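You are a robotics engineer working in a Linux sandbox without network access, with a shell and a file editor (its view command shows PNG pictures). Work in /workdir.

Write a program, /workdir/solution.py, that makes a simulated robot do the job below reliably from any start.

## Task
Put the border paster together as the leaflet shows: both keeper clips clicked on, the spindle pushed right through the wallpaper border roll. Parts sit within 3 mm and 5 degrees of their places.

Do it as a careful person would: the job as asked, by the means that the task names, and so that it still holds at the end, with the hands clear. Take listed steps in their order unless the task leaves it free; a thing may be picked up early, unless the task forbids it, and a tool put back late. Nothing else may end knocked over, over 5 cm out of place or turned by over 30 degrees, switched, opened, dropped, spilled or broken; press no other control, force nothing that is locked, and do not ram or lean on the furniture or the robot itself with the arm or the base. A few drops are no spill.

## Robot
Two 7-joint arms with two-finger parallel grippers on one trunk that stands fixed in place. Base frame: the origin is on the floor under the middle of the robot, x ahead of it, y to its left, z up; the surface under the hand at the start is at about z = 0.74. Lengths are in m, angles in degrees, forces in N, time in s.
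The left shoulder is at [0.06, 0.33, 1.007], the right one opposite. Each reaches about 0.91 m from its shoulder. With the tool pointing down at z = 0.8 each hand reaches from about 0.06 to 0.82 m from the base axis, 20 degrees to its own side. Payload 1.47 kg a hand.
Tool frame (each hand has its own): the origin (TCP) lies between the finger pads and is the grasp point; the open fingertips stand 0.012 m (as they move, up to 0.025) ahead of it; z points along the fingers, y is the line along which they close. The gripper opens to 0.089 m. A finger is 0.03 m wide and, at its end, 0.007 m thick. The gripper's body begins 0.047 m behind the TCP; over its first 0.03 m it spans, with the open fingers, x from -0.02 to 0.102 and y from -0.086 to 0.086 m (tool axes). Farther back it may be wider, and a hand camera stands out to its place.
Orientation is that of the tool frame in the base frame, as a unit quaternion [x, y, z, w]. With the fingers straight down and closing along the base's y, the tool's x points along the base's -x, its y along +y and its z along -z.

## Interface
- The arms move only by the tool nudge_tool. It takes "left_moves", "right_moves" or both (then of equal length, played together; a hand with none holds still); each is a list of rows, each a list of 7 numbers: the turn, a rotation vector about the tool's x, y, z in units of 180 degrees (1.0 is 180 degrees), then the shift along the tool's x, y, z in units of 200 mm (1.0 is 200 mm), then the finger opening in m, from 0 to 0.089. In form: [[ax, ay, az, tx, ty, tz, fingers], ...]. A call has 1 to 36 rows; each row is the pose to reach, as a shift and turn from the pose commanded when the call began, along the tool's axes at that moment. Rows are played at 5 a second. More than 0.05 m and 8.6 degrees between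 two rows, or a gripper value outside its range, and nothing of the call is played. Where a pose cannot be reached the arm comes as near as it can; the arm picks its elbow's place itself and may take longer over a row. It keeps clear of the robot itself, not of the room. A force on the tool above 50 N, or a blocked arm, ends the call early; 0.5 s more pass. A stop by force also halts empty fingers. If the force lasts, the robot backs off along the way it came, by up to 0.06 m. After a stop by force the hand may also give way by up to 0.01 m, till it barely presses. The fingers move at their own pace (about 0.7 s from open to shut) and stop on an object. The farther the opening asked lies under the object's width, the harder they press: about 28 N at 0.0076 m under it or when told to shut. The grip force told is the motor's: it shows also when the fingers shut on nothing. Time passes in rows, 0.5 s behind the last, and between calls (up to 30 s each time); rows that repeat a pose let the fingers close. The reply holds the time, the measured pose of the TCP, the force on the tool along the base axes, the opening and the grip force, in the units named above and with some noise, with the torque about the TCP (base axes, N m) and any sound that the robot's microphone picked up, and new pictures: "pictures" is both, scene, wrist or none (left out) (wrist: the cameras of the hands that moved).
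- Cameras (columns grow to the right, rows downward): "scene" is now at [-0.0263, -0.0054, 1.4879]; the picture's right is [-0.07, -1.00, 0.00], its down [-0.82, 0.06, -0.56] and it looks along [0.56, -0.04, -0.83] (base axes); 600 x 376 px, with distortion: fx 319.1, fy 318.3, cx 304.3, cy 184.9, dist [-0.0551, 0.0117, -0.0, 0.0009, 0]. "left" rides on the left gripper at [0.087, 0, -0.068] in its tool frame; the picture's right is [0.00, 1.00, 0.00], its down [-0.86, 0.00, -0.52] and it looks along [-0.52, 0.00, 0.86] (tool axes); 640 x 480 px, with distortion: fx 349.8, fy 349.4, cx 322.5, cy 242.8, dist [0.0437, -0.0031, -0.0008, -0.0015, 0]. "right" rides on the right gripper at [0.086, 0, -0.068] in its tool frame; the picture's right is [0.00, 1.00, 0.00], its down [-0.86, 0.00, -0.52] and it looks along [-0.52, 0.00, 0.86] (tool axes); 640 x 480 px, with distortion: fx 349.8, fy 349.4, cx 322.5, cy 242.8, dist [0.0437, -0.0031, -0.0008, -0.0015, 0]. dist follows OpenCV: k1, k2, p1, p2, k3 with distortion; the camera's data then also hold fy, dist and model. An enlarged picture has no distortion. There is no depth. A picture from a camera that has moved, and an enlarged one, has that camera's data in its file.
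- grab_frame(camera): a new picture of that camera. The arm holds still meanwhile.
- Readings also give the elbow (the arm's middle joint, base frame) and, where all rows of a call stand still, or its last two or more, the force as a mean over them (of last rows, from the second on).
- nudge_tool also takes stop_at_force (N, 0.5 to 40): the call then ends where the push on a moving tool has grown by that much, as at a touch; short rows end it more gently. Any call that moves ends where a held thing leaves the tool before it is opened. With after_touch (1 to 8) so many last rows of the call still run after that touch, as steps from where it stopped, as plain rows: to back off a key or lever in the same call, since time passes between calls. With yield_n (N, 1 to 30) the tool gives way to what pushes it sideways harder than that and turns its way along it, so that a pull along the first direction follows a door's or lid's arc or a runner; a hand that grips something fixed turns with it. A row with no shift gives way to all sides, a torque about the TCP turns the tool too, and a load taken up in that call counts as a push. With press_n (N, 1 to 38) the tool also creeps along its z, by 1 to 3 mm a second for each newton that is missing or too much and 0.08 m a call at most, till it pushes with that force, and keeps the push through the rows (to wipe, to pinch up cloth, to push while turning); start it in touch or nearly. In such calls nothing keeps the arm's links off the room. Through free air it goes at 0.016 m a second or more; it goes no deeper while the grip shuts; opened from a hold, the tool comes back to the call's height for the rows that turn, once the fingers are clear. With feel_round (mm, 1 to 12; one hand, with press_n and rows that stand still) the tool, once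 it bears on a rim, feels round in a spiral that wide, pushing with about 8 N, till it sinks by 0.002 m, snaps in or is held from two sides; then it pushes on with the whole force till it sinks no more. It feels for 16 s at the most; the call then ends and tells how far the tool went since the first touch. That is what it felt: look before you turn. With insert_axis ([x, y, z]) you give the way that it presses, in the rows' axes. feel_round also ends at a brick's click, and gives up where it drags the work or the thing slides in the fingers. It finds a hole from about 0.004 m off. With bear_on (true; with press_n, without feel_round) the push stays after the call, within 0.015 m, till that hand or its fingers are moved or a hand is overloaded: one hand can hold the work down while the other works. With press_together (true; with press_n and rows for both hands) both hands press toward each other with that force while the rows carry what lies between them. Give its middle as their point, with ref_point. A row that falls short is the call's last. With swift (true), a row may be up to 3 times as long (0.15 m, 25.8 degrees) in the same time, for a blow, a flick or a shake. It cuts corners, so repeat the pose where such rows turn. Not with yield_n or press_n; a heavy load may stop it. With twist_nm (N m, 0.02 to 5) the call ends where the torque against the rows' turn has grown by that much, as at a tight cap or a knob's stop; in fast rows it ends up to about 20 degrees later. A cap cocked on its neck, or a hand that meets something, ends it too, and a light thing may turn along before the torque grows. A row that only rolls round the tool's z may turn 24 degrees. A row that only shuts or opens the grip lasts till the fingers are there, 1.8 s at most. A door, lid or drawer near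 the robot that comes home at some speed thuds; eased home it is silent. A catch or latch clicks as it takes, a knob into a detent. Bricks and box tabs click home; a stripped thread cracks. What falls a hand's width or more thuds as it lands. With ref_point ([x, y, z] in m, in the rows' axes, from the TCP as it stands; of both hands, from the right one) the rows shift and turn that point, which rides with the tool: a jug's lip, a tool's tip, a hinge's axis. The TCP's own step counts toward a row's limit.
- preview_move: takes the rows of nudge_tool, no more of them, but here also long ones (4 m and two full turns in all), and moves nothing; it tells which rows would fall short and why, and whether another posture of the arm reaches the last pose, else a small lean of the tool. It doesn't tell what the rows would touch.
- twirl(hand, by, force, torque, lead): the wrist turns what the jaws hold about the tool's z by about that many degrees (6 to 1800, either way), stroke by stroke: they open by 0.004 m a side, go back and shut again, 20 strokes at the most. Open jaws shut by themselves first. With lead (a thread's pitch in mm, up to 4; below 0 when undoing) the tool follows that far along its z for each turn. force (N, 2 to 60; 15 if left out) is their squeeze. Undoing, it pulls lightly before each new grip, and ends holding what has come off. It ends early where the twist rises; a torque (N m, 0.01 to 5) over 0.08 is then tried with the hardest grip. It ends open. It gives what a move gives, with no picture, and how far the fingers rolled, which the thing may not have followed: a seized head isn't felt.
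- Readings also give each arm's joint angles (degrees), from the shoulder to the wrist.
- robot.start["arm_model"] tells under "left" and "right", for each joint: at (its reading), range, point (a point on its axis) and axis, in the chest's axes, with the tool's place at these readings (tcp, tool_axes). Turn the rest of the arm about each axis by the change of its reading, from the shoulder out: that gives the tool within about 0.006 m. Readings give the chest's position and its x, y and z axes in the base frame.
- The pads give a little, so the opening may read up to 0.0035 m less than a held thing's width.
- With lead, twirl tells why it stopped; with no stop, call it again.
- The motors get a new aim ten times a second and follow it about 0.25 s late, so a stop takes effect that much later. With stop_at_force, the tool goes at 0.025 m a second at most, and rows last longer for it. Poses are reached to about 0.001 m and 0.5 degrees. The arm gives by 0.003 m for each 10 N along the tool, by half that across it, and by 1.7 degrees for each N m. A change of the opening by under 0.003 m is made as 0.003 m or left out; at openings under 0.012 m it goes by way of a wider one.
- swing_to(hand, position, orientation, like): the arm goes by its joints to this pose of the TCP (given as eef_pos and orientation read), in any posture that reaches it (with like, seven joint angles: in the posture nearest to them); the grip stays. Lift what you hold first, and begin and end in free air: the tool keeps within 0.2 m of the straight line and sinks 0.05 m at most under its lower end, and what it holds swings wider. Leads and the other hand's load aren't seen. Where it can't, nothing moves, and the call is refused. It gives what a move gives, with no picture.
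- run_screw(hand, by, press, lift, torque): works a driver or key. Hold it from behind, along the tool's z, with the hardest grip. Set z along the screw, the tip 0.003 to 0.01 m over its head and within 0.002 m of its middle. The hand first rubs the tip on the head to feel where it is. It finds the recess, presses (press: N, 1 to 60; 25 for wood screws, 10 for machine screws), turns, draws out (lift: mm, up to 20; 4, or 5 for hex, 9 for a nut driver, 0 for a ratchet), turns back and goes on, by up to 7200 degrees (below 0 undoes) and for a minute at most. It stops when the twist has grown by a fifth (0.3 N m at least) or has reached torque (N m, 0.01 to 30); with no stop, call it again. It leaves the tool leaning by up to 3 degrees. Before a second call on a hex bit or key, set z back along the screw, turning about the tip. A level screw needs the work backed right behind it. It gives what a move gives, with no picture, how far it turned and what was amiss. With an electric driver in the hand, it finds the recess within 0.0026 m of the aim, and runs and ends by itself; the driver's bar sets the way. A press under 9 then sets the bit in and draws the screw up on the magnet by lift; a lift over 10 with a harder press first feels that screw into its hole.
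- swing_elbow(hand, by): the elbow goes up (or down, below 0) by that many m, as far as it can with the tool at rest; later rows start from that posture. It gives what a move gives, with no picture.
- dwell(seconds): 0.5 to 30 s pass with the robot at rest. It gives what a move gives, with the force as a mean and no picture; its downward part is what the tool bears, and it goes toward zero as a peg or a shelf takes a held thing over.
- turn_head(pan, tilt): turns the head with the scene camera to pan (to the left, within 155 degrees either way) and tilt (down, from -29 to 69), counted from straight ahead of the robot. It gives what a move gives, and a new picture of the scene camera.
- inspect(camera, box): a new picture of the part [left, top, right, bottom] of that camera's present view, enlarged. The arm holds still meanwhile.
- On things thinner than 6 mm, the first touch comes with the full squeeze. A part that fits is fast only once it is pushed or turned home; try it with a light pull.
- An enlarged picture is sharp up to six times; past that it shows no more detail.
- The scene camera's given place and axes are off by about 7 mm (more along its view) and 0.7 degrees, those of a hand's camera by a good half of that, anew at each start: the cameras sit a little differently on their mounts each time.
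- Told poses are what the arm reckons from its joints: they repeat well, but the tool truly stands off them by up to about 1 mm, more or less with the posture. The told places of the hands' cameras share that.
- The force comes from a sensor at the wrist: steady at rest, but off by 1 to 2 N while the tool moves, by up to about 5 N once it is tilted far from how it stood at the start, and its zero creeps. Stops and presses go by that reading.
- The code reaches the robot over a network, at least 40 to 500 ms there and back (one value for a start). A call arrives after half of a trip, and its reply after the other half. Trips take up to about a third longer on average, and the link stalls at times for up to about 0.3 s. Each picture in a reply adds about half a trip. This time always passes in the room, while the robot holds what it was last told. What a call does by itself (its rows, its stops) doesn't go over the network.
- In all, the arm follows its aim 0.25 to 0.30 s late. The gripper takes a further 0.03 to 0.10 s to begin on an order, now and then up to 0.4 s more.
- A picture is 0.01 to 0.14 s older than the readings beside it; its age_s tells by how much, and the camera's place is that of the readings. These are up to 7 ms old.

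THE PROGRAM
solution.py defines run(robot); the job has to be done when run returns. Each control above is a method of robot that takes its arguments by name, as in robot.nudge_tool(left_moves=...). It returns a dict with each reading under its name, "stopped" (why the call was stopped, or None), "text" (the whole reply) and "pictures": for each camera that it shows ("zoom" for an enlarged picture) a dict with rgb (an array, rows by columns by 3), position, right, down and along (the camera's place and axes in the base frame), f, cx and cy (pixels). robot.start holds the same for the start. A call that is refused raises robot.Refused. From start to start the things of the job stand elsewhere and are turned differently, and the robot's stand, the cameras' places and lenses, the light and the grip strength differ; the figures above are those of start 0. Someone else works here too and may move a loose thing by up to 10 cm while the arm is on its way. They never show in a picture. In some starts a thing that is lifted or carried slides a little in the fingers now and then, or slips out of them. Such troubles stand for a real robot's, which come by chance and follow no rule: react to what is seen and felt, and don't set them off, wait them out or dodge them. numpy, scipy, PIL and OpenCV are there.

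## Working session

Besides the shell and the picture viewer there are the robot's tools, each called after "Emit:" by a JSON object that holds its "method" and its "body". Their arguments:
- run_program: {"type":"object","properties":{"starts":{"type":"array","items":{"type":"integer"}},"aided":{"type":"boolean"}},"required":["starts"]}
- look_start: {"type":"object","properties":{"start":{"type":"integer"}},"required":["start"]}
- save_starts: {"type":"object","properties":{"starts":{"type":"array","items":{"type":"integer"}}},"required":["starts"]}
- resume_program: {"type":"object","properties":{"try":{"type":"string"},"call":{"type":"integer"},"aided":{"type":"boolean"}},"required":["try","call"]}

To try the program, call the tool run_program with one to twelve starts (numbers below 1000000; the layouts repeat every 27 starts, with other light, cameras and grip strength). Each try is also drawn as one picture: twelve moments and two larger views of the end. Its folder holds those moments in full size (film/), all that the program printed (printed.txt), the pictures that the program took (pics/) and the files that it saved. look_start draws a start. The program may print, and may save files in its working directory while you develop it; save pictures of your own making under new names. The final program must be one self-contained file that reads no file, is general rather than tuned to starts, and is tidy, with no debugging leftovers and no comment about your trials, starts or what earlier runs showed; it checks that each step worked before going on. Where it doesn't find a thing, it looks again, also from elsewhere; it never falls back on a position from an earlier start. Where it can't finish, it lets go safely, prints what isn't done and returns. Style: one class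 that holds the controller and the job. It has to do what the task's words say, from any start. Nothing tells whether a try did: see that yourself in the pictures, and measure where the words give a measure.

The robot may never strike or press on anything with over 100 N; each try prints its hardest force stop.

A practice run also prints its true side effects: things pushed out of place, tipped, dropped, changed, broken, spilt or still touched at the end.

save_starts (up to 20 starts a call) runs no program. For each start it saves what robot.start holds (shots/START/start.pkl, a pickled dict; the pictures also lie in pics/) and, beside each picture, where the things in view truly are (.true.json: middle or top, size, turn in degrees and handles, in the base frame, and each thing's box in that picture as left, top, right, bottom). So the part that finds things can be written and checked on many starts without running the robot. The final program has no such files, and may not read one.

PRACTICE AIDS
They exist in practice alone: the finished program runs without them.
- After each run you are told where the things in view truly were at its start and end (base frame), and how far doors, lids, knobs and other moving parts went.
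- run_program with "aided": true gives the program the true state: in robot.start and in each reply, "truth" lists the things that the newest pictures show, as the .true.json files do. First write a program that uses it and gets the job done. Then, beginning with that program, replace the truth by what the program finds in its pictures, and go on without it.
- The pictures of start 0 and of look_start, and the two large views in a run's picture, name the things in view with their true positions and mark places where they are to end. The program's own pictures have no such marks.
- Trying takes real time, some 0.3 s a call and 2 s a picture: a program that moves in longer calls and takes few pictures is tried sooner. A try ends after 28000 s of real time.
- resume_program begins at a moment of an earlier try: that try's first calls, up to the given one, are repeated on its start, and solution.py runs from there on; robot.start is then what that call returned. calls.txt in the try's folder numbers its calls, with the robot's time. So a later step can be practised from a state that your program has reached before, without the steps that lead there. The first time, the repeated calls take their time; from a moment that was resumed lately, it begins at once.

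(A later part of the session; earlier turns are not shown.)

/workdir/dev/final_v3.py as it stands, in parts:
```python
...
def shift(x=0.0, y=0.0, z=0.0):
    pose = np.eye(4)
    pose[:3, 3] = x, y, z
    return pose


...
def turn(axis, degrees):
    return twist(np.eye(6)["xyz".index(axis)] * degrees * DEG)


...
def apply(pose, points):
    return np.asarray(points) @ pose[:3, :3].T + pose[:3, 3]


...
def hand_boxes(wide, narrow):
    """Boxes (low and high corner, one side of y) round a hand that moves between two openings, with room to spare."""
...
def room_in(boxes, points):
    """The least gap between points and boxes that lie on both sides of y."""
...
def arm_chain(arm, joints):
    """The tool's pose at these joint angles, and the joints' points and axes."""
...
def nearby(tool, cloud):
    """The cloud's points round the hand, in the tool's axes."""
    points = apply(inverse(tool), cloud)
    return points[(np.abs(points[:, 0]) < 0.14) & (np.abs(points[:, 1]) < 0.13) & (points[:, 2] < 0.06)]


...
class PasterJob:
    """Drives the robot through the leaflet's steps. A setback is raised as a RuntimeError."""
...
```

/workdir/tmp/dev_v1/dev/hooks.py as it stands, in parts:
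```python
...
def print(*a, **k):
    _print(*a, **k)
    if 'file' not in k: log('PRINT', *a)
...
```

Emit:
{"method": "run_program", "body": {"starts": [247,255,258,262,294,303]}}

```text
start 247: the program ran to its end; ended at 722 s after 374 calls; force stops 0; side effects: none; picture: runs/041_start247/film.png
truly, at the start (base frame, m): paster frame middle [0.524, -0.049, 0.791], turned -103.0 degrees; paste trough middle [0.335, -0.5, 0.756], turned -137.0 degrees; white bearing block middle [0.355, -0.218, 0.752], turned 157.0 degrees; blue bearing block middle [0.343, -0.129, 0.757], turned -55.0 degrees; white bearing block middle [0.335, 0.111, 0.752], turned 180.0 degrees; blue bearing block middle [0.353, 0.038, 0.757], turned 113.0 degrees; ribbed paste roller middle [0.314, 0.294, 0.772], turned -107.0 degrees; press roller middle [0.381, 0.273, 0.772], turned -107.0 degrees; guide rod middle [0.612, 0.178, 0.747], turned -92.0 degrees; roll spindle middle [0.493, 0.231, 0.772], turned -107.0 degrees; wiper bar middle [0.574, -0.234, 0.75], turned 0.0 degrees; wallpaper border roll middle [0.553, -0.484, 0.766], turned 25.0 degrees; keeper clip middle [0.404, -0.311, 0.746], turned 172.0 degrees; keeper clip middle [0.427, -0.385, 0.746], turned -94.0 degrees; roller rest middle [0.404, 0.266, 0.758], turned -107.0 degrees
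truly, at the end (base frame, m): paster frame middle [0.524, -0.05, 0.791], turned -103.0 degrees; paste trough middle [0.49, -0.041, 0.764], turned 77.0 degrees; blue bearing block middle [0.471, -0.118, 0.817], turned 77.0 degrees; white bearing block middle [0.508, 0.034, 0.788], turned 77.0 degrees; blue bearing block middle [0.508, 0.034, 0.817], turned -103.0 degrees; ribbed paste roller middle [0.49, -0.042, 0.792], turned 77.0 degrees; press roller middle [0.489, -0.042, 0.826], turned 77.0 degrees; guide rod middle [0.539, -0.053, 0.8], turned 76.0 degrees; roll spindle middle [0.588, -0.072, 0.784], turned -103.0 degrees; wiper bar middle [0.443, -0.03, 0.796], turned 77.0 degrees; wallpaper border roll middle [0.589, -0.065, 0.785], turned -104.0 degrees; keeper clip middle [0.471, -0.118, 0.84], turned -103.0 degrees; keeper clip middle [0.508, 0.034, 0.84], turned 77.0 degrees; yellow tester pot middle [0.445, -0.56, 0.755], turned -60.0 degrees; green mailer left inner wall middle [0.386, -0.676, 0.741], turned to -0.0 degrees (shut 90.0, open 0.0); green mailer left wall top middle [0.386, -0.705, 0.741], turned to -0.0 degrees (shut 90.0, open 0.0)
truly, parts that move: green mailer left inner wall turns from 90 (shut) to 0 (open) degrees: -0 at the start, -0 to -0 on the way, -0 at the end; green mailer left wall top turns from 90 (shut) to 0 (open) degrees: -0 at the start, -0 to -0 on the way, -0 at the end
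Setback: the clip 1 slipped out of the fingers.
The paster is put together.

start 255: the program ran to its end; ended at 941 s after 397 calls; force stops 2, the hardest at 50 N; side effects: none; picture: runs/041_start255/film.png
truly, at the start (base frame, m): paster frame middle [0.455, 0.099, 0.791], turned 78.0 degrees; paste trough middle [0.324, -0.086, 0.756], turned -2.0 degrees; white bearing block middle [0.421, -0.109, 0.752], turned -165.0 degrees; blue bearing block middle [0.422, -0.262, 0.757], turned -116.0 degrees; white bearing block middle [0.348, -0.26, 0.752], turned 2.0 degrees; blue bearing block middle [0.298, 0.077, 0.757], turned 2.0 degrees; ribbed paste roller middle [0.329, 0.349, 0.772], turned -96.0 degrees; press roller middle [0.399, 0.342, 0.772], turned -96.0 degrees; guide rod middle [0.459, 0.336, 0.772], turned -96.0 degrees; roll spindle middle [0.518, 0.323, 0.772], turned -96.0 degrees; wiper bar middle [0.551, -0.16, 0.75], turned -108.0 degrees; wallpaper border roll middle [0.44, -0.361, 0.766], turned -13.0 degrees; keeper clip middle [0.321, -0.194, 0.746], turned -28.0 degrees; keeper clip middle [0.266, -0.292, 0.746], turned -95.0 degrees; roller rest middle [0.424, 0.34, 0.758], turned -96.0 degrees; leaflet middle [0.744, 0.04, 0.873], turned -80.0 degrees
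truly, at the end (base frame, m): paster frame middle [0.374, -0.128, 0.791], turned -41.0 degrees; paste trough middle [0.351, -0.155, 0.764], turned -41.0 degrees; white bearing block middle [0.292, -0.104, 0.788], turned 139.0 degrees; blue bearing block middle [0.292, -0.104, 0.817], turned 139.0 degrees; white bearing block middle [0.41, -0.206, 0.788], turned -41.0 degrees; blue bearing block middle [0.41, -0.206, 0.817], turned -41.0 degrees; ribbed paste roller middle [0.352, -0.155, 0.792], turned 139.0 degrees; press roller middle [0.352, -0.156, 0.826], turned -41.0 degrees; guide rod middle [0.385, -0.116, 0.8], turned -41.0 degrees; roll spindle middle [0.424, -0.081, 0.784], turned -41.0 degrees; wiper bar middle [0.319, -0.191, 0.796], turned 139.0 degrees; wallpaper border roll middle [0.419, -0.077, 0.785], turned -41.0 degrees; keeper clip middle [0.41, -0.206, 0.84], turned -41.0 degrees; keeper clip middle [0.292, -0.103, 0.84], turned 139.0 degrees; green mailer left wall top middle [0.336, -0.605, 0.741], turned to -0.0 degrees (shut 90.0, open 0.0); green mailer left inner wall middle [0.336, -0.576, 0.741], turned to -0.0 degrees (shut 90.0, open 0.0)
truly, parts that move: green mailer left wall top turns from 90 (shut) to 0 (open) degrees: -0 at the start, -0 to -0 on the way, -0 at the end; green mailer left inner wall turns from 90 (shut) to 0 (open) degrees: -0 at the start, -0 to -0 on the way, -0 at the end
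Setback: the frame is not where it was seen.
Setback: found no way for the arm.
Setback: found no way for the arm.
The paster is put together.

start 258: the program ran to its end; ended at 843 s after 446 calls; force stops 1, the hardest at 50 N; side effects: none; picture: runs/041_start258/film.png
truly, at the start (base frame, m): paster frame middle [0.482, 0.022, 0.791], turned 90.0 degrees; paste trough middle [0.442, -0.185, 0.756], turned -109.0 degrees; white bearing block middle [0.584, -0.167, 0.752], turned 40.0 degrees; blue bearing block middle [0.581, -0.24, 0.757], turned -139.0 degrees; white bearing block middle [0.294, -0.038, 0.752], turned -92.0 degrees; blue bearing block middle [0.493, -0.328, 0.757], turned 137.0 degrees; ribbed paste roller middle [0.297, 0.233, 0.762], turned -89.0 degrees; press roller middle [0.408, 0.237, 0.772], turned -90.0 degrees; guide rod middle [0.441, 0.233, 0.753], turned 10.0 degrees; roll spindle middle [0.528, 0.23, 0.772], turned -90.0 degrees; wiper bar middle [0.285, -0.367, 0.75], turned -100.0 degrees; wallpaper border roll middle [0.494, -0.47, 0.766], turned 167.0 degrees; keeper clip middle [0.333, -0.192, 0.746], turned -55.0 degrees; keeper clip middle [0.406, -0.324, 0.746], turned -94.0 degrees; roller rest middle [0.433, 0.237, 0.758], turned -90.0 degrees; leaflet middle [0.785, -0.049, 0.873], turned -89.0 degrees
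truly, at the end (base frame, m): paster frame middle [0.538, -0.007, 0.791], turned 142.0 degrees; paste trough middle [0.561, 0.021, 0.764], turned -38.0 degrees; white bearing block middle [0.621, -0.028, 0.788], turned 142.0 degrees; blue bearing block middle [0.498, 0.068, 0.817], turned 142.0 degrees; white bearing block middle [0.498, 0.068, 0.788], turned -38.0 degrees; blue bearing block middle [0.621, -0.028, 0.817], turned 142.0 degrees; ribbed paste roller middle [0.561, 0.02, 0.792], turned -38.0 degrees; press roller middle [0.56, 0.019, 0.826], turned -38.0 degrees; guide rod middle [0.529, -0.02, 0.8], turned 142.0 degrees; roll spindle middle [0.491, -0.057, 0.784], turned 142.0 degrees; wiper bar middle [0.59, 0.058, 0.796], turned -38.0 degrees; wallpaper border roll middle [0.498, -0.061, 0.785], turned -38.0 degrees; keeper clip middle [0.498, 0.068, 0.84], turned 142.0 degrees; keeper clip middle [0.621, -0.027, 0.84], turned -38.0 degrees; yellow tester pot middle [0.445, -0.56, 0.755], turned -60.0 degrees; green mailer left inner wall middle [0.386, -0.676, 0.741], turned to -0.0 degrees (shut 90.0, open 0.0)
truly, parts that move: green mailer left inner wall turns from 90 (shut) to 0 (open) degrees: -0 at the start, -0 to -0 on the way, -0 at the end
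Setback: the blue block 2 slipped out of the fingers.
Setback: found no way for the arm.
The paster is put together.

start 262: the program ran to its end; ended at 673 s after 356 calls; force stops 0; side effects: none; picture: runs/041_start262/film.png
truly, at the start (base frame, m): paster frame middle [0.353, -0.004, 0.791], turned 174.0 degrees; paste trough middle [0.503, -0.155, 0.756], turned 89.0 degrees; white bearing block middle [0.582, -0.153, 0.752], turned -111.0 degrees; blue bearing block middle [0.469, -0.296, 0.757], turned -62.0 degrees; white bearing block middle [0.263, -0.362, 0.752], turned -141.0 degrees; blue bearing block middle [0.379, -0.361, 0.757], turned 144.0 degrees; ribbed paste roller middle [0.285, 0.305, 0.772], turned -105.0 degrees; press roller middle [0.353, 0.287, 0.772], turned -105.0 degrees; guide rod middle [0.483, 0.251, 0.75], turned -173.0 degrees; roll spindle middle [0.467, 0.249, 0.772], turned -105.0 degrees; wiper bar middle [0.561, -0.436, 0.75], turned -141.0 degrees; wallpaper border roll middle [0.377, -0.47, 0.766], turned -165.0 degrees; keeper clip middle [0.406, -0.269, 0.746], turned -44.0 degrees; keeper clip middle [0.32, -0.301, 0.746], turned -120.0 degrees; roller rest middle [0.377, 0.28, 0.758], turned -105.0 degrees; leaflet middle [0.737, 0.007, 0.873], turned -87.0 degrees
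truly, at the end (base frame, m): paster frame middle [0.351, -0.003, 0.791], turned 175.0 degrees; paste trough middle [0.355, 0.032, 0.764], turned 174.0 degrees; blue bearing block middle [0.432, 0.025, 0.817], turned -6.0 degrees; white bearing block middle [0.277, 0.039, 0.788], turned -5.0 degrees; blue bearing block middle [0.277, 0.039, 0.817], turned 174.0 degrees; ribbed paste roller middle [0.354, 0.032, 0.792], turned -6.0 degrees; press roller middle [0.354, 0.032, 0.826], turned -6.0 degrees; guide rod middle [0.349, -0.018, 0.8], turned -5.0 degrees; roll spindle middle [0.339, -0.07, 0.784], turned 175.0 degrees; wiper bar middle [0.36, 0.08, 0.796], turned -5.0 degrees; wallpaper border roll middle [0.346, -0.07, 0.785], turned 175.0 degrees; keeper clip middle [0.432, 0.025, 0.84], turned -5.0 degrees; keeper clip middle [0.277, 0.039, 0.84], turned -5.0 degrees; yellow tester pot middle [0.395, -0.56, 0.755], turned -60.0 degrees; green mailer left inner wall middle [0.336, -0.676, 0.741], turned to -0.0 degrees (shut 90.0, open 0.0); green mailer left wall top middle [0.336, -0.705, 0.741], turned to -0.0 degrees (shut 90.0, open 0.0)
truly, parts that move: green mailer left inner wall turns from 90 (shut) to 0 (open) degrees: -0 at the start, -0 to -0 on the way, -0 at the end; green mailer left lid wing turns from 90 (shut) to 0 (open) degrees: 0 at the start, 0 to 0 on the way, 0 at the end; green mailer left wall top turns from 90 (shut) to 0 (open) degrees: -0 at the start, -0 to -0 on the way, -0 at the end
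The paster is put together.

start 294: the program ran to its end; ended at 903 s after 463 calls; force stops 0; side effects: none; picture: runs/041_start294/film.png
truly, at the start (base frame, m): paster frame middle [0.686, 0.009, 0.791], turned 91.0 degrees; paste trough middle [0.637, -0.224, 0.756], turned 179.0 degrees; white bearing block middle [0.521, -0.082, 0.752], turned -72.0 degrees; blue bearing block middle [0.507, 0.052, 0.757], turned 118.0 degrees; white bearing block middle [0.534, -0.165, 0.752], turned -52.0 degrees; blue bearing block middle [0.492, -0.006, 0.757], turned -151.0 degrees; ribbed paste roller middle [0.583, 0.287, 0.772], turned -109.0 degrees; press roller middle [0.65, 0.264, 0.772], turned -109.0 degrees; guide rod middle [0.845, 0.119, 0.747], turned 93.0 degrees; roll spindle middle [0.761, 0.218, 0.772], turned -109.0 degrees; wiper bar middle [0.827, -0.282, 0.75], turned -92.0 degrees; wallpaper border roll middle [0.799, -0.438, 0.766], turned 160.0 degrees; keeper clip middle [0.682, -0.384, 0.746], turned -15.0 degrees; keeper clip middle [0.652, -0.481, 0.746], turned 44.0 degrees; roller rest middle [0.673, 0.256, 0.758], turned -109.0 degrees
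truly, at the end (base frame, m): paster frame middle [0.659, -0.053, 0.791], turned 107.0 degrees; paste trough middle [0.693, -0.044, 0.764], turned -73.0 degrees; white bearing block middle [0.67, 0.031, 0.788], turned -73.0 degrees; blue bearing block middle [0.67, 0.031, 0.817], turned -73.0 degrees; white bearing block middle [0.715, -0.118, 0.788], turned -73.0 degrees; blue bearing block middle [0.715, -0.118, 0.817], turned 107.0 degrees; ribbed paste roller middle [0.693, -0.044, 0.792], turned -74.0 degrees; press roller middle [0.692, -0.045, 0.826], turned -73.0 degrees; guide rod middle [0.644, -0.058, 0.8], turned 107.0 degrees; roll spindle middle [0.592, -0.067, 0.784], turned 107.0 degrees; wiper bar middle [0.739, -0.03, 0.796], turned -73.0 degrees; wallpaper border roll middle [0.595, -0.072, 0.785], turned 107.0 degrees; keeper clip middle [0.715, -0.118, 0.84], turned -73.0 degrees; keeper clip middle [0.67, 0.032, 0.84], turned 107.0 degrees; green mailer left front ear middle [0.515, -0.745, 0.741], turned to -0.0 degrees (shut 90.0, open 0.0); green mailer left inner wall middle [0.586, -0.676, 0.741], turned to -0.0 degrees (shut 90.0, open 0.0)
truly, parts that move: green mailer left front ear turns from 90 (shut) to 0 (open) degrees: -0 at the start, -0 to -0 on the way, -0 at the end; green mailer left inner wall turns from 90 (shut) to 0 (open) degrees: -0 at the start, -0 to -0 on the way, -0 at the end; green mailer left lid wing turns from 90 (shut) to 0 (open) degrees: 0 at the start, 0 to 0 on the way, 0 at the end
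Setback: the white block 1 slipped out of the fingers.
The paster is put together.

start 303: the program ran to its end; ended at 965 s after 388 calls; force stops 0; side effects: none; picture: runs/041_start303/film.png
truly, at the start (base frame, m): paster frame middle [0.732, -0.006, 0.791], turned -95.0 degrees; paste trough middle [0.702, -0.23, 0.756], turned -90.0 degrees; white bearing block middle [0.614, -0.375, 0.752], turned -80.0 degrees; blue bearing block middle [0.495, -0.03, 0.757], turned -15.0 degrees; white bearing block middle [0.562, -0.066, 0.752], turned 53.0 degrees; blue bearing block middle [0.827, -0.251, 0.757], turned -77.0 degrees; ribbed paste roller middle [0.525, 0.245, 0.772], turned -86.0 degrees; press roller middle [0.595, 0.25, 0.772], turned -86.0 degrees; guide rod middle [0.686, 0.279, 0.753], turned -1.0 degrees; roll spindle middle [0.715, 0.251, 0.772], turned -86.0 degrees; wiper bar middle [0.763, -0.231, 0.75], turned -92.0 degrees; wallpaper border roll middle [0.743, -0.424, 0.766], turned -50.0 degrees; keeper clip middle [0.591, -0.24, 0.746], turned -42.0 degrees; keeper clip middle [0.528, -0.331, 0.746], turned -116.0 degrees; roller rest middle [0.62, 0.252, 0.758], turned -86.0 degrees
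truly, at the end (base frame, m): paster frame middle [0.719, -0.015, 0.791], turned -108.0 degrees; paste trough middle [0.685, -0.004, 0.764], turned 72.0 degrees; blue bearing block middle [0.71, 0.07, 0.817], turned 72.0 degrees; blue bearing block middle [0.661, -0.078, 0.817], turned -108.0 degrees; ribbed paste roller middle [0.685, -0.005, 0.792], turned -108.0 degrees; press roller middle [0.686, -0.005, 0.826], turned -108.0 degrees; guide rod middle [0.734, -0.02, 0.8], turned -108.0 degrees; roll spindle middle [0.781, -0.042, 0.784], turned -108.0 degrees; wiper bar middle [0.639, 0.01, 0.796], turned 72.0 degrees; wallpaper border roll middle [0.782, -0.035, 0.785], turned 72.0 degrees; keeper clip middle [0.661, -0.078, 0.84], turned 72.0 degrees; keeper clip middle [0.71, 0.07, 0.84], turned -109.0 degrees; green mailer left front ear middle [0.515, -0.745, 0.741], turned to -0.0 degrees (shut 90.0, open 0.0); green mailer left inner wall middle [0.586, -0.676, 0.741], turned to -0.0 degrees (shut 90.0, open 0.0); green mailer left wall top middle [0.586, -0.705, 0.741], turned to -0.0 degrees (shut 90.0, open 0.0); green mailer left outer wall middle [0.586, -0.735, 0.741], turned to -0.0 degrees (shut 90.0, open 0.0)
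truly, parts that move: green mailer left front ear turns from 90 (shut) to 0 (open) degrees: -0 at the start, -0 to -0 on the way, -0 at the end; green mailer left inner wall turns from 90 (shut) to 0 (open) degrees: -0 at the start, -0 to -0 on the way, -0 at the end; green mailer left wall top turns from 90 (shut) to 0 (open) degrees: -0 at the start, -0 to -0 on the way, -0 at the end; green mailer left outer wall turns from 90 (shut) to 0 (open) degrees: -0 at the start, -0 to -0 on the way, -0 at the end
Setback: the roll slipped out of the fingers.
The paster is put together.
```

View /workdir/runs/041_start255/film.png

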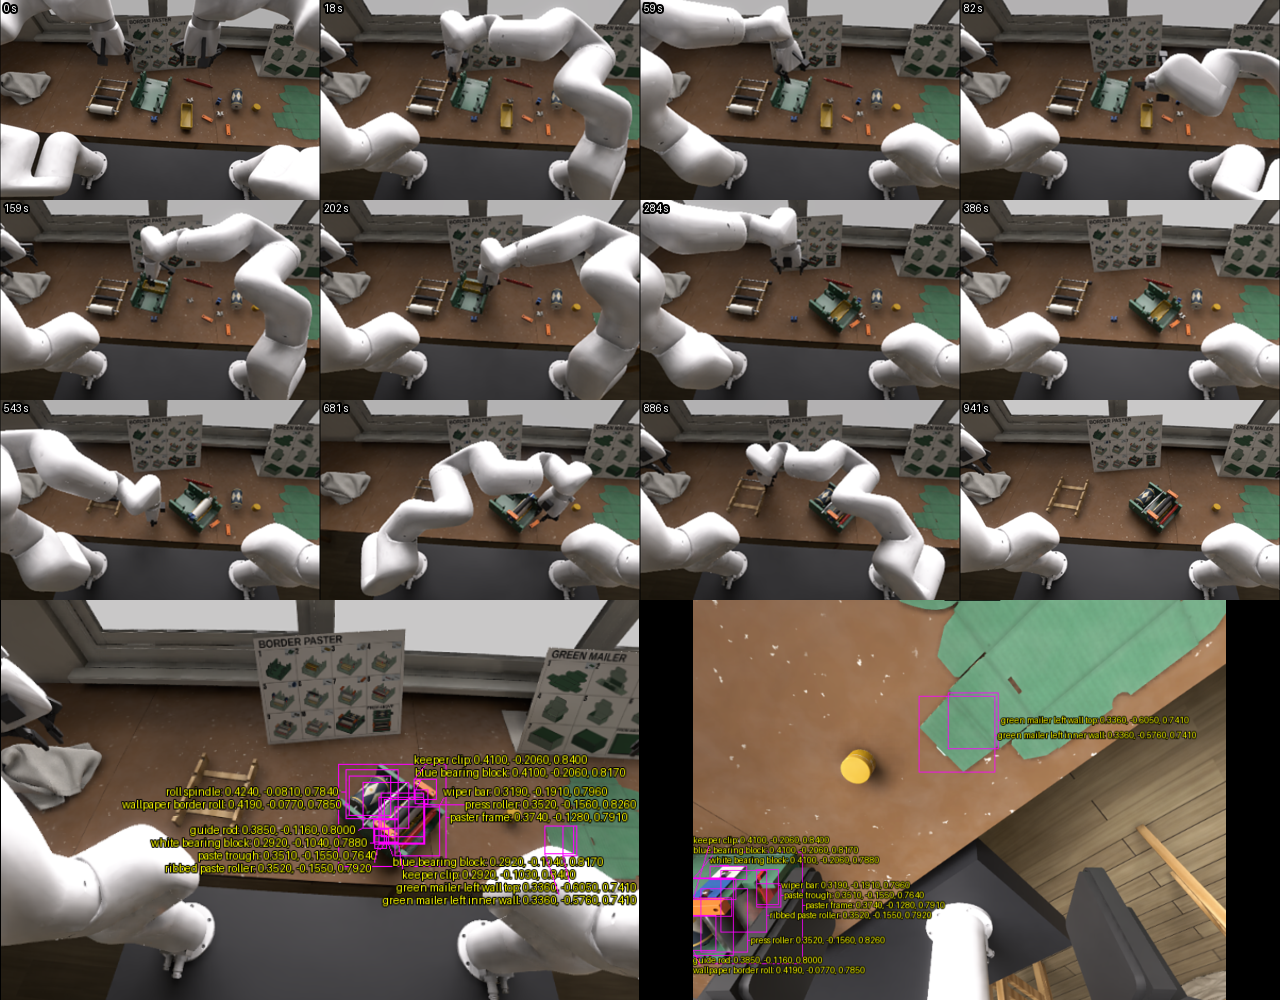

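```bash
cd /workdir; grep -v -E '^[0-9]+ [0-9.]+ s [a-z_]+$' runs/041_start255/calls.txt | cut -c1-200 | head -40; echo; grep -v -E '^[0-9]+ [0-9.]+ s [a-z_]+$' runs/041_start258/calls.txt | cut -c1-200 | head -40; ls runs/041_start255 runs/041_start255/film; ls runs/041_start255/pics | wc -l
```

```text
runs/041_start255:
calls.txt
film
film.png
pics
printed.txt
solution.py

runs/041_start255/film:
00_0s.png
01_18s.png
02_59s.png
03_82s.png
04_159s.png
05_202s.png
06_284s.png
07_386s.png
08_543s.png
09_681s.png
10_886s.png
11_941s.png
220
```

```bash
cd /workdir; awk '$2>180 && $2<300' runs/041_start255/calls.txt | tr '\n' ';'; echo; ls runs/041_start255/pics | grep png | sed -n 15,45p | tr '\n' ' '; python3 - <<'E'
import json,glob
for p in sorted(glob.glob('/workdir/runs/041_start255/pics/*.json'))[20:42]:
    j=json.load(open(p)); print(p.split('/')[-1], j.get('position'), j.get('along'), [k for k in j if k not in ('position','along','right','down','f','fy','cx','cy','dist','model')][:6])
E
```

```text
68 180.5 s nudge_tool;69 180.8 s grab_frame;70 183.8 s nudge_tool;71 185.5 s nudge_tool;72 187.6 s swing_to;73 188.0 s grab_frame;74 191.0 s nudge_tool;75 193.0 s nudge_tool;76 199.2 s nudge_tool;77 199.6 s grab_frame;78 202.0 s nudge_tool;79 203.3 s nudge_tool;80 204.6 s nudge_tool;81 205.0 s grab_frame;82 207.5 s nudge_tool;83 210.9 s swing_to;84 214.2 s swing_to;85 215.9 s nudge_tool;86 216.2 s grab_frame;87 221.6 s swing_to;88 225.5 s swing_to;89 228.0 s nudge_tool;90 228.3 s grab_frame;91 230.8 s nudge_tool;92 234.5 s nudge_tool;93 236.2 s nudge_tool;94 236.5 s grab_frame;95 239.1 s nudge_tool;96 240.8 s nudge_tool;97 243.1 s swing_to;98 243.5 s grab_frame;99 247.1 s nudge_tool;100 249.1 s swing_to;101 251.6 s nudge_tool;102 253.0 s swing_to;103 255.5 s nudge_tool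;104 256.8 s swing_to;105 257.1 s grab_frame;106 258.9 s nudge_tool;107 260.4 s nudge_tool;108 261.8 s nudge_tool;109 263.1 s nudge_tool;110 265.8 s swing_to;111 267.5 s nudge_tool;112 267.8 s grab_frame;113 277.9 s swing_to;114 278.2 s grab_frame;115 283.8 s swing_to;116 286.6 s swing_to;117 287.0 s grab_frame;118 293.9 s swing_to;119 294.3 s grab_frame;
040_left.png 042_left.png 046_right.png 048_right.png 051_right.png 055_right.png 060_right.png 067_right.png 069_right.png 073_right.png 077_right.png 085_right.png 090_right.png 094_right.png 099_right.png 104_right.png 110_right.png 115_left.png 119_left.png 124_left.png 132_left.png 140_left.png 142_left.png 146_left.png 148_left.png 151_left.png 153_left.png 155_left.png 158_left.png 161_right.png 163_right.png 060_right.json [0.2385, -0.0829, 0.8483] [0.5141, -0.0167, -0.8576] ['age_s']
067_right.json [0.4724, 0.0051, 0.9614] [0.107, 0.5067, -0.8555] ['age_s']
069_right.json [0.4713, 0.0065, 0.8756] [0.1066, 0.5067, -0.8555] ['age_s']
073_right.json [0.4723, 0.0067, 0.8562] [0.1075, 0.5036, -0.8573] ['age_s']
077_right.json [0.4714, 0.0064, 0.9144] [0.1074, 0.5038, -0.8572] ['age_s']
085_right.json [0.4021, -0.0244, 0.9113] [0.1245, -0.5017, -0.856] ['age_s']
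090_right.json [0.3987, -0.0246, 0.842] [0.1426, -0.4972, -0.8559] ['age_s']
094_right.json [0.3891, 0.0328, 0.9582] [0.5027, -0.1079, -0.8577] ['age_s']
099_right.json [0.3881, 0.0336, 0.8779] [0.5086, -0.1081, -0.8542] ['age_s']
104_right.json [0.388, 0.0333, 0.9372] [0.5086, -0.1087, -0.8542] ['age_s']
110_right.json [0.5332, -0.0891, 0.9969] [-0.1897, 0.3258, -0.9262] ['age_s']
115_left.json [0.353, -0.3465, 0.9124] [-0.0194, 0.5161, -0.8563] ['age_s']
119_left.json [0.351, -0.3486, 0.8419] [-0.0102, 0.5164, -0.8563] ['age_s']
124_left.json [0.5916, 0.1483, 0.9582] [-0.5069, 0.1162, -0.8541] ['age_s']
132_left.json [0.3524, -0.3494, 0.899] [-0.0131, 0.5233, -0.852] ['age_s']
140_left.json [0.5114, 0.0983, 1.0565] [-0.0348, 0.001, -0.9994] ['age_s']
142_left.json [0.4561, -0.0616, 1.0183] [-0.0001, 0.3755, -0.9269] ['age_s']
146_left.json [0.4565, 0.2582, 1.0185] [-0.0032, -0.3732, -0.9278] ['age_s']
148_left.json [0.6393, 0.0984, 1.0038] [-0.4505, 0.0017, -0.8928] ['age_s']
151_left.json [0.6329, 0.0209, 1.0422] [-0.1457, 0.1483, -0.9781] ['age_s']
153_left.json [0.3936, 0.021, 1.0419] [-0.1463, 0.1479, -0.9781] ['age_s']
155_left.json [0.6334, 0.2204, 1.0418] [-0.1474, 0.149, -0.9778] ['age_s']
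```

```bash
cd /workdir; cat > tmp/match.py <<'E'
import sys,glob,json
d='/workdir/runs/'+sys.argv[1]; t0,t1=float(sys.argv[2]),float(sys.argv[3])
calls=[l.split() for l in open(d+'/calls.txt')]
pics=[p for p in sorted(glob.glob(d+'/pics/*.json')) if not p.split('/')[-1].startswith('000')]
i=0
for c in calls:
    s=''
    if c[3] in('grab_frame','turn_head'):
        j=json.load(open(pics[i])); s=f"{pics[i].split('/')[-1]} {j['position']} {j['along']}"; i+=1
    if t0<float(c[1])<t1: print(*c,s)
E
python3 tmp/match.py 041_start255 195 300
```

```text
76 199.2 s nudge_tool 
77 199.6 s grab_frame 099_right.json [0.3881, 0.0336, 0.8779] [0.5086, -0.1081, -0.8542]
78 202.0 s nudge_tool 
79 203.3 s nudge_tool 
80 204.6 s nudge_tool 
81 205.0 s grab_frame 104_right.json [0.388, 0.0333, 0.9372] [0.5086, -0.1087, -0.8542]
82 207.5 s nudge_tool 
83 210.9 s swing_to 
84 214.2 s swing_to 
85 215.9 s nudge_tool 
86 216.2 s grab_frame 110_right.json [0.5332, -0.0891, 0.9969] [-0.1897, 0.3258, -0.9262]
87 221.6 s swing_to 
88 225.5 s swing_to 
89 228.0 s nudge_tool 
90 228.3 s grab_frame 115_left.json [0.353, -0.3465, 0.9124] [-0.0194, 0.5161, -0.8563]
91 230.8 s nudge_tool 
92 234.5 s nudge_tool 
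93 236.2 s nudge_tool 
94 236.5 s grab_frame 119_left.json [0.351, -0.3486, 0.8419] [-0.0102, 0.5164, -0.8563]
95 239.1 s nudge_tool 
96 240.8 s nudge_tool 
97 243.1 s swing_to 
98 243.5 s grab_frame 124_left.json [0.5916, 0.1483, 0.9582] [-0.5069, 0.1162, -0.8541]
99 247.1 s nudge_tool 
100 249.1 s swing_to 
101 251.6 s nudge_tool 
102 253.0 s swing_to 
103 255.5 s nudge_tool 
104 256.8 s swing_to 
105 257.1 s grab_frame 132_left.json [0.3524, -0.3494, 0.899] [-0.0131, 0.5233, -0.852]
106 258.9 s nudge_tool 
107 260.4 s nudge_tool 
108 261.8 s nudge_tool 
109 263.1 s nudge_tool 
110 265.8 s swing_to 
111 267.5 s nudge_tool 
112 267.8 s grab_frame 140_left.json [0.5114, 0.0983, 1.0565] [-0.0348, 0.001, -0.9994]
113 277.9 s swing_to 
114 278.2 s grab_frame 142_left.json [0.4561, -0.0616, 1.0183] [-0.0001, 0.3755, -0.9269]
115 283.8 s swing_to 
116 286.6 s swing_to 
117 287.0 s grab_frame 146_left.json [0.4565, 0.2582, 1.0185] [-0.0032, -0.3732, -0.9278]
118 293.9 s swing_to 
119 294.3 s grab_frame 148_left.json [0.6393, 0.0984, 1.0038] [-0.4505, 0.0017, -0.8928]
```

```bash
cd /workdir; cat > tmp/mg.py <<'E'
import sys,cv2,numpy as np
d='/workdir/runs/'+sys.argv[1]+'/pics/'
import glob
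ims=[]
for n in sys.argv[2:]:
    p=glob.glob(d+n+'_*.png')[0]; im=cv2.resize(cv2.imread(p),(512,384)); cv2.putText(im,p.split('/')[-1],(5,20),0,0.6,(0,255,255),2); ims.append(im)
while len(ims)%3: ims.append(ims[0]*0)
cv2.imwrite('/workdir/tmp/v.png',np.vstack([np.hstack(ims[i:i+3]) for i in range(0,len(ims),3)]))
E
python3 tmp/mg.py 041_start255 099 104 110 115 124 140
```

```text
(no output)
```

View /workdir/tmp/v.png

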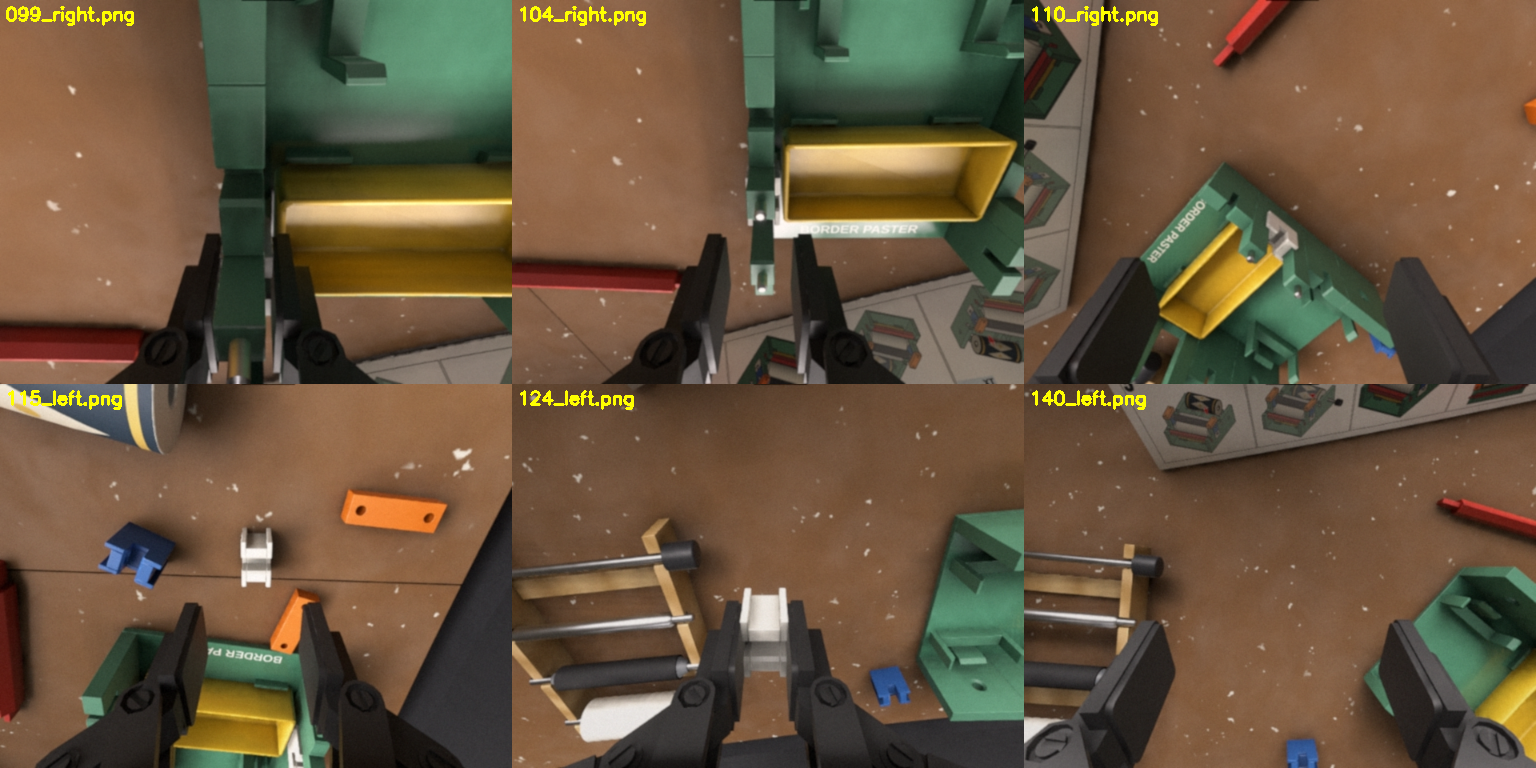

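```bash
cd /workdir; cat > solution.py <<'E'
import pickle
def run(robot):
    print(robot.start['text'][:1500])
    pickle.dump({k:v for k,v in robot.start.items() if k!='pictures'},open('s.pkl','wb'))
    robot.grab_frame(camera='scene')
E
```

```text
(no output)
```

Emit:
{"method": "resume_program", "body": {"try": "041_start255", "call": 87}}

```text
start 255: the program ran to its end; ended at 222 s after 1 calls; force stops 0; side effects: none; picture: runs/042_start255/film.png
truly, at the start (base frame, m): paster frame middle [0.455, 0.099, 0.791], turned 78.0 degrees; paste trough middle [0.324, -0.086, 0.756], turned -2.0 degrees; white bearing block middle [0.421, -0.109, 0.752], turned -165.0 degrees; blue bearing block middle [0.422, -0.262, 0.757], turned -116.0 degrees; white bearing block middle [0.348, -0.26, 0.752], turned 2.0 degrees; blue bearing block middle [0.298, 0.077, 0.757], turned 2.0 degrees; ribbed paste roller middle [0.329, 0.349, 0.772], turned -96.0 degrees; press roller middle [0.399, 0.342, 0.772], turned -96.0 degrees; guide rod middle [0.459, 0.336, 0.772], turned -96.0 degrees; roll spindle middle [0.518, 0.323, 0.772], turned -96.0 degrees; wiper bar middle [0.551, -0.16, 0.75], turned -108.0 degrees; wallpaper border roll middle [0.44, -0.361, 0.766], turned -13.0 degrees; keeper clip middle [0.321, -0.194, 0.746], turned -28.0 degrees; keeper clip middle [0.266, -0.292, 0.746], turned -95.0 degrees; roller rest middle [0.424, 0.34, 0.758], turned -96.0 degrees; leaflet middle [0.744, 0.04, 0.873], turned -80.0 degrees
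truly, at the end (base frame, m): paster frame middle [0.455, 0.099, 0.791], turned 78.0 degrees; paste trough middle [0.49, 0.091, 0.764], turned 78.0 degrees; white bearing block middle [0.473, 0.015, 0.788], turned -103.0 degrees; blue bearing block middle [0.422, -0.262, 0.757], turned -116.0 degrees; white bearing block middle [0.348, -0.26, 0.752], turned 2.0 degrees; blue bearing block middle [0.298, 0.077, 0.757], turned 2.0 degrees; ribbed paste roller middle [0.329, 0.349, 0.772], turned -96.0 degrees; press roller middle [0.399, 0.342, 0.772], turned -96.0 degrees; guide rod middle [0.459, 0.336, 0.772], turned -96.0 degrees; roll spindle middle [0.518, 0.323, 0.772], turned -96.0 degrees; wiper bar middle [0.551, -0.16, 0.75], turned -108.0 degrees; wallpaper border roll middle [0.44, -0.361, 0.766], turned -13.0 degrees; keeper clip middle [0.321, -0.194, 0.746], turned -28.0 degrees; keeper clip middle [0.266, -0.292, 0.746], turned -95.0 degrees; green mailer left wall top middle [0.336, -0.605, 0.741], turned to -0.0 degrees (shut 90.0, open 0.0); green mailer left inner wall middle [0.336, -0.576, 0.741], turned to -0.0 degrees (shut 90.0, open 0.0)
truly, parts that move: green mailer left wall top turns from 90 (shut) to 0 (open) degrees: -0 at the start, -0 to -0 on the way, -0 at the end; green mailer left inner wall turns from 90 (shut) to 0 (open) degrees: -0 at the start, -0 to -0 on the way, -0 at the end
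time: 221.6
left_eef_pos: [0.3607, 0.5994, 1.0411]
left_orientation: [0.934, 0.358, 0.001, 0.002]
left_contact_force: [-0.2, 0.0, -0.2]
left_ft_torque: [0.01, -0.03, 0.0]
left_opening: 0.0889
left_grip_force: 0.0
left_joint angles: [-40.3, -14.6, -1.5, 119.9, -0.2, 74.7, 0.3]
left_elbow: [0.042, 0.316, 1.3041]
right_eef_pos: [0.3593, -0.6004, 1.0403]
right_orientation: [0.934, -0.358, 0.0, -0.001]
right_contact_force: [0.3, 0.1, 0.2]
right_ft_torque: [-0.02, 0.06, 0.0]
right_opening: 0.0889
right_grip_force: 0.0
right_joint angles: [-41.0, -14.7, -1.0, 120.1, -0.2, 74.6, 0.0]
right_elbow: [0.042, -0.3151, 1.3039]
chest position: [0.0001, -0.0, 1.0069]
chest axes: [[1.0, -0.0001, 0.0001], [0.0001, 1.0, 0.0001], [-0.0001, -0.0001, 1.0]]
head pan, tilt: [3.8, 58.5]
```

Emit:
{"method": "resume_program", "body": {"try": "041_start255", "call": 88}}

```text
start 255: the program ran to its end; ended at 226 s after 1 calls; force stops 0; side effects: none; picture: runs/043_start255/film.png
truly, at the start (base frame, m): paster frame middle [0.455, 0.099, 0.791], turned 78.0 degrees; paste trough middle [0.324, -0.086, 0.756], turned -2.0 degrees; white bearing block middle [0.421, -0.109, 0.752], turned -165.0 degrees; blue bearing block middle [0.422, -0.262, 0.757], turned -116.0 degrees; white bearing block middle [0.348, -0.26, 0.752], turned 2.0 degrees; blue bearing block middle [0.298, 0.077, 0.757], turned 2.0 degrees; ribbed paste roller middle [0.329, 0.349, 0.772], turned -96.0 degrees; press roller middle [0.399, 0.342, 0.772], turned -96.0 degrees; guide rod middle [0.459, 0.336, 0.772], turned -96.0 degrees; roll spindle middle [0.518, 0.323, 0.772], turned -96.0 degrees; wiper bar middle [0.551, -0.16, 0.75], turned -108.0 degrees; wallpaper border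 roll middle [0.44, -0.361, 0.766], turned -13.0 degrees; keeper clip middle [0.321, -0.194, 0.746], turned -28.0 degrees; keeper clip middle [0.266, -0.292, 0.746], turned -95.0 degrees; roller rest middle [0.424, 0.34, 0.758], turned -96.0 degrees; leaflet middle [0.744, 0.04, 0.873], turned -80.0 degrees
truly, at the end (base frame, m): paster frame middle [0.455, 0.099, 0.791], turned 78.0 degrees; paste trough middle [0.49, 0.091, 0.764], turned 78.0 degrees; blue bearing block middle [0.422, -0.262, 0.757], turned -116.0 degrees; white bearing block middle [0.348, -0.26, 0.752], turned 2.0 degrees; blue bearing block middle [0.298, 0.077, 0.757], turned 2.0 degrees; ribbed paste roller middle [0.329, 0.349, 0.772], turned -96.0 degrees; press roller middle [0.399, 0.342, 0.772], turned -96.0 degrees; guide rod middle [0.459, 0.336, 0.772], turned -96.0 degrees; roll spindle middle [0.518, 0.323, 0.772], turned -96.0 degrees; wiper bar middle [0.551, -0.16, 0.75], turned -108.0 degrees; wallpaper border roll middle [0.44, -0.361, 0.766], turned -13.0 degrees; keeper clip middle [0.321, -0.194, 0.746], turned -28.0 degrees; keeper clip middle [0.266, -0.292, 0.746], turned -95.0 degrees; yellow tester pot middle [0.395, -0.46, 0.755], turned -60.0 degrees; green mailer left wall top middle [0.336, -0.605, 0.741], turned to -0.0 degrees (shut 90.0, open 0.0); green mailer left inner wall middle [0.336, -0.576, 0.741], turned to -0.0 degrees (shut 90.0, open 0.0)
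truly, parts that move: green mailer left wall top turns from 90 (shut) to 0 (open) degrees: -0 at the start, -0 to -0 on the way, -0 at the end; green mailer left inner wall turns from 90 (shut) to 0 (open) degrees: -0 at the start, -0 to -0 on the way, -0 at the end
time: 224.9
left_eef_pos: [0.3479, -0.2608, 0.844]
left_orientation: [0.721, -0.693, 0.001, 0.0]
left_contact_force: [-0.2, -0.2, 0.1]
left_ft_torque: [0.04, -0.04, 0.0]
left_opening: 0.0889
left_grip_force: 0.0
left_joint angles: [63.5, 44.1, 0.8, 73.6, -0.7, 62.2, -23.4]
left_elbow: [0.167, 0.114, 1.1811]
right_eef_pos: [0.3599, -0.6005, 1.0405]
right_orientation: [0.934, -0.358, 0.0, 0.0]
right_contact_force: [0.5, 0.1, 0.3]
right_ft_torque: [-0.01, 0.06, 0.0]
right_opening: 0.0889
right_grip_force: 0.0
right_joint angles: [-40.9, -14.6, -1.0, 120.0, -0.2, 74.6, 0.2]
right_elbow: [0.042, -0.3161, 1.3039]
chest position: [0.0002, 0.0001, 1.0069]
chest axes: [[1.0, -0.0001, 0.0], [0.0001, 1.0, 0.0], [0.0, 0.0, 1.0]]
head pan, tilt: [3.8, 58.5]
```

```bash
cd /workdir; cat > tmp/sw.py <<'E'
import pickle,sys,numpy as np
exec(open('/workdir/dev/final_v3.py').read())
np.set_printoptions(precision=3,suppress=True,linewidth=200)
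st=pickle.load(open('shots/249/start.pkl','rb'))
class R: 
    start=st
    class Refused(Exception):pass
j=PasterJob(R); arm=j.arms['left']
a=np.array([-40.3, -14.6, -1.5, 119.9, -0.2, 74.7, 0.3]); b=np.array([63.5, 44.1, 0.8, 73.6, -0.7, 62.2, -23.4])
fr=shift(0.455,0.099,0.74)@turn('z',78); cloud=apply(fr,j.kinds['frame'].shape.skin)
boxes=hand_boxes(0.089,0.089)
for s in np.linspace(0,1,26):
    t=arm_chain(arm,a+(b-a)*s)[0]
    print(round(s,2),t[:3,3],round(room_in(boxes,nearby(t,cloud))*1000,1))
E
python3 tmp/sw.py
```

```text
0.0 [0.361 0.599 1.041] inf
0.04 [0.389 0.584 1.039] inf
0.08 [0.417 0.566 1.036] inf
0.12 [0.444 0.544 1.033] inf
0.16 [0.47  0.521 1.029] inf
0.2 [0.494 0.494 1.025] inf
0.24 [0.516 0.465 1.02 ] inf
0.28 [0.536 0.433 1.015] inf
0.32 [0.554 0.399 1.009] inf
0.36 [0.569 0.363 1.002] inf
0.4 [0.581 0.325 0.996] inf
0.44 [0.591 0.286 0.988] inf
0.48 [0.597 0.245 0.981] inf
0.52 [0.599 0.203 0.973] inf
0.56 [0.598 0.161 0.964] inf
0.6 [0.594 0.118 0.955] inf
0.64 [0.585 0.074 0.946] inf
0.68 [0.573 0.032 0.936] inf
0.72 [ 0.557 -0.011  0.925] inf
0.76 [ 0.538 -0.052  0.915] inf
0.8 [ 0.515 -0.092  0.904] inf
0.84 [ 0.488 -0.131  0.892] 101.0
0.88 [ 0.457 -0.167  0.881] inf
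0.92 [ 0.424 -0.201  0.869] inf
0.96 [ 0.387 -0.232  0.856] inf
1.0 [ 0.348 -0.261  0.844] inf
```

Emit:
{"method": "resume_program", "body": {"try": "041_start255", "call": 90}}

```text
start 255: the program ran to its end; ended at 229 s after 1 calls; force stops 0; side effects: none; picture: runs/044_start255/film.png
truly, at the start (base frame, m): paster frame middle [0.455, 0.099, 0.791], turned 78.0 degrees; paste trough middle [0.324, -0.086, 0.756], turned -2.0 degrees; white bearing block middle [0.421, -0.109, 0.752], turned -165.0 degrees; blue bearing block middle [0.422, -0.262, 0.757], turned -116.0 degrees; white bearing block middle [0.348, -0.26, 0.752], turned 2.0 degrees; blue bearing block middle [0.298, 0.077, 0.757], turned 2.0 degrees; ribbed paste roller middle [0.329, 0.349, 0.772], turned -96.0 degrees; press roller middle [0.399, 0.342, 0.772], turned -96.0 degrees; guide rod middle [0.459, 0.336, 0.772], turned -96.0 degrees; roll spindle middle [0.518, 0.323, 0.772], turned -96.0 degrees; wiper bar middle [0.551, -0.16, 0.75], turned -108.0 degrees; wallpaper border roll middle [0.44, -0.361, 0.766], turned -13.0 degrees; keeper clip middle [0.321, -0.194, 0.746], turned -28.0 degrees; keeper clip middle [0.266, -0.292, 0.746], turned -95.0 degrees; roller rest middle [0.424, 0.34, 0.758], turned -96.0 degrees; leaflet middle [0.744, 0.04, 0.873], turned -80.0 degrees
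truly, at the end (base frame, m): paster frame middle [0.455, 0.099, 0.791], turned 78.0 degrees; paste trough middle [0.49, 0.091, 0.764], turned 78.0 degrees; blue bearing block middle [0.422, -0.262, 0.757], turned -116.0 degrees; white bearing block middle [0.348, -0.26, 0.752], turned 2.0 degrees; blue bearing block middle [0.298, 0.077, 0.757], turned 2.0 degrees; press roller middle [0.399, 0.342, 0.772], turned -96.0 degrees; guide rod middle [0.459, 0.336, 0.772], turned -96.0 degrees; wiper bar middle [0.551, -0.16, 0.75], turned -108.0 degrees; wallpaper border roll middle [0.44, -0.361, 0.766], turned -13.0 degrees; keeper clip middle [0.321, -0.194, 0.746], turned -28.0 degrees; keeper clip middle [0.266, -0.292, 0.746], turned -95.0 degrees; yellow tester pot middle [0.395, -0.46, 0.755], turned -60.0 degrees; green mailer left wall top middle [0.336, -0.605, 0.741], turned to -0.0 degrees (shut 90.0, open 0.0); green mailer left inner wall middle [0.336, -0.576, 0.741], turned to -0.0 degrees (shut 90.0, open 0.0); green mailer left outer wall middle [0.336, -0.635, 0.741], turned to -0.0 degrees (shut 90.0, open 0.0); green mailer left back ear middle [0.407, -0.645, 0.741], turned to 0.0 degrees (shut 90.0, open 0.0)
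truly, parts that move: green mailer left wall top turns from 90 (shut) to 0 (open) degrees: -0 at the start, -0 to -0 on the way, -0 at the end; green mailer left inner wall turns from 90 (shut) to 0 (open) degrees: -0 at the start, -0 to -0 on the way, -0 at the end; green mailer left outer wall turns from 90 (shut) to 0 (open) degrees: -0 at the start, -0 to -0 on the way, -0 at the end; green mailer left back ear turns from 90 (shut) to 0 (open) degrees: 0 at the start, 0 to 0 on the way, 0 at the end
taken
```

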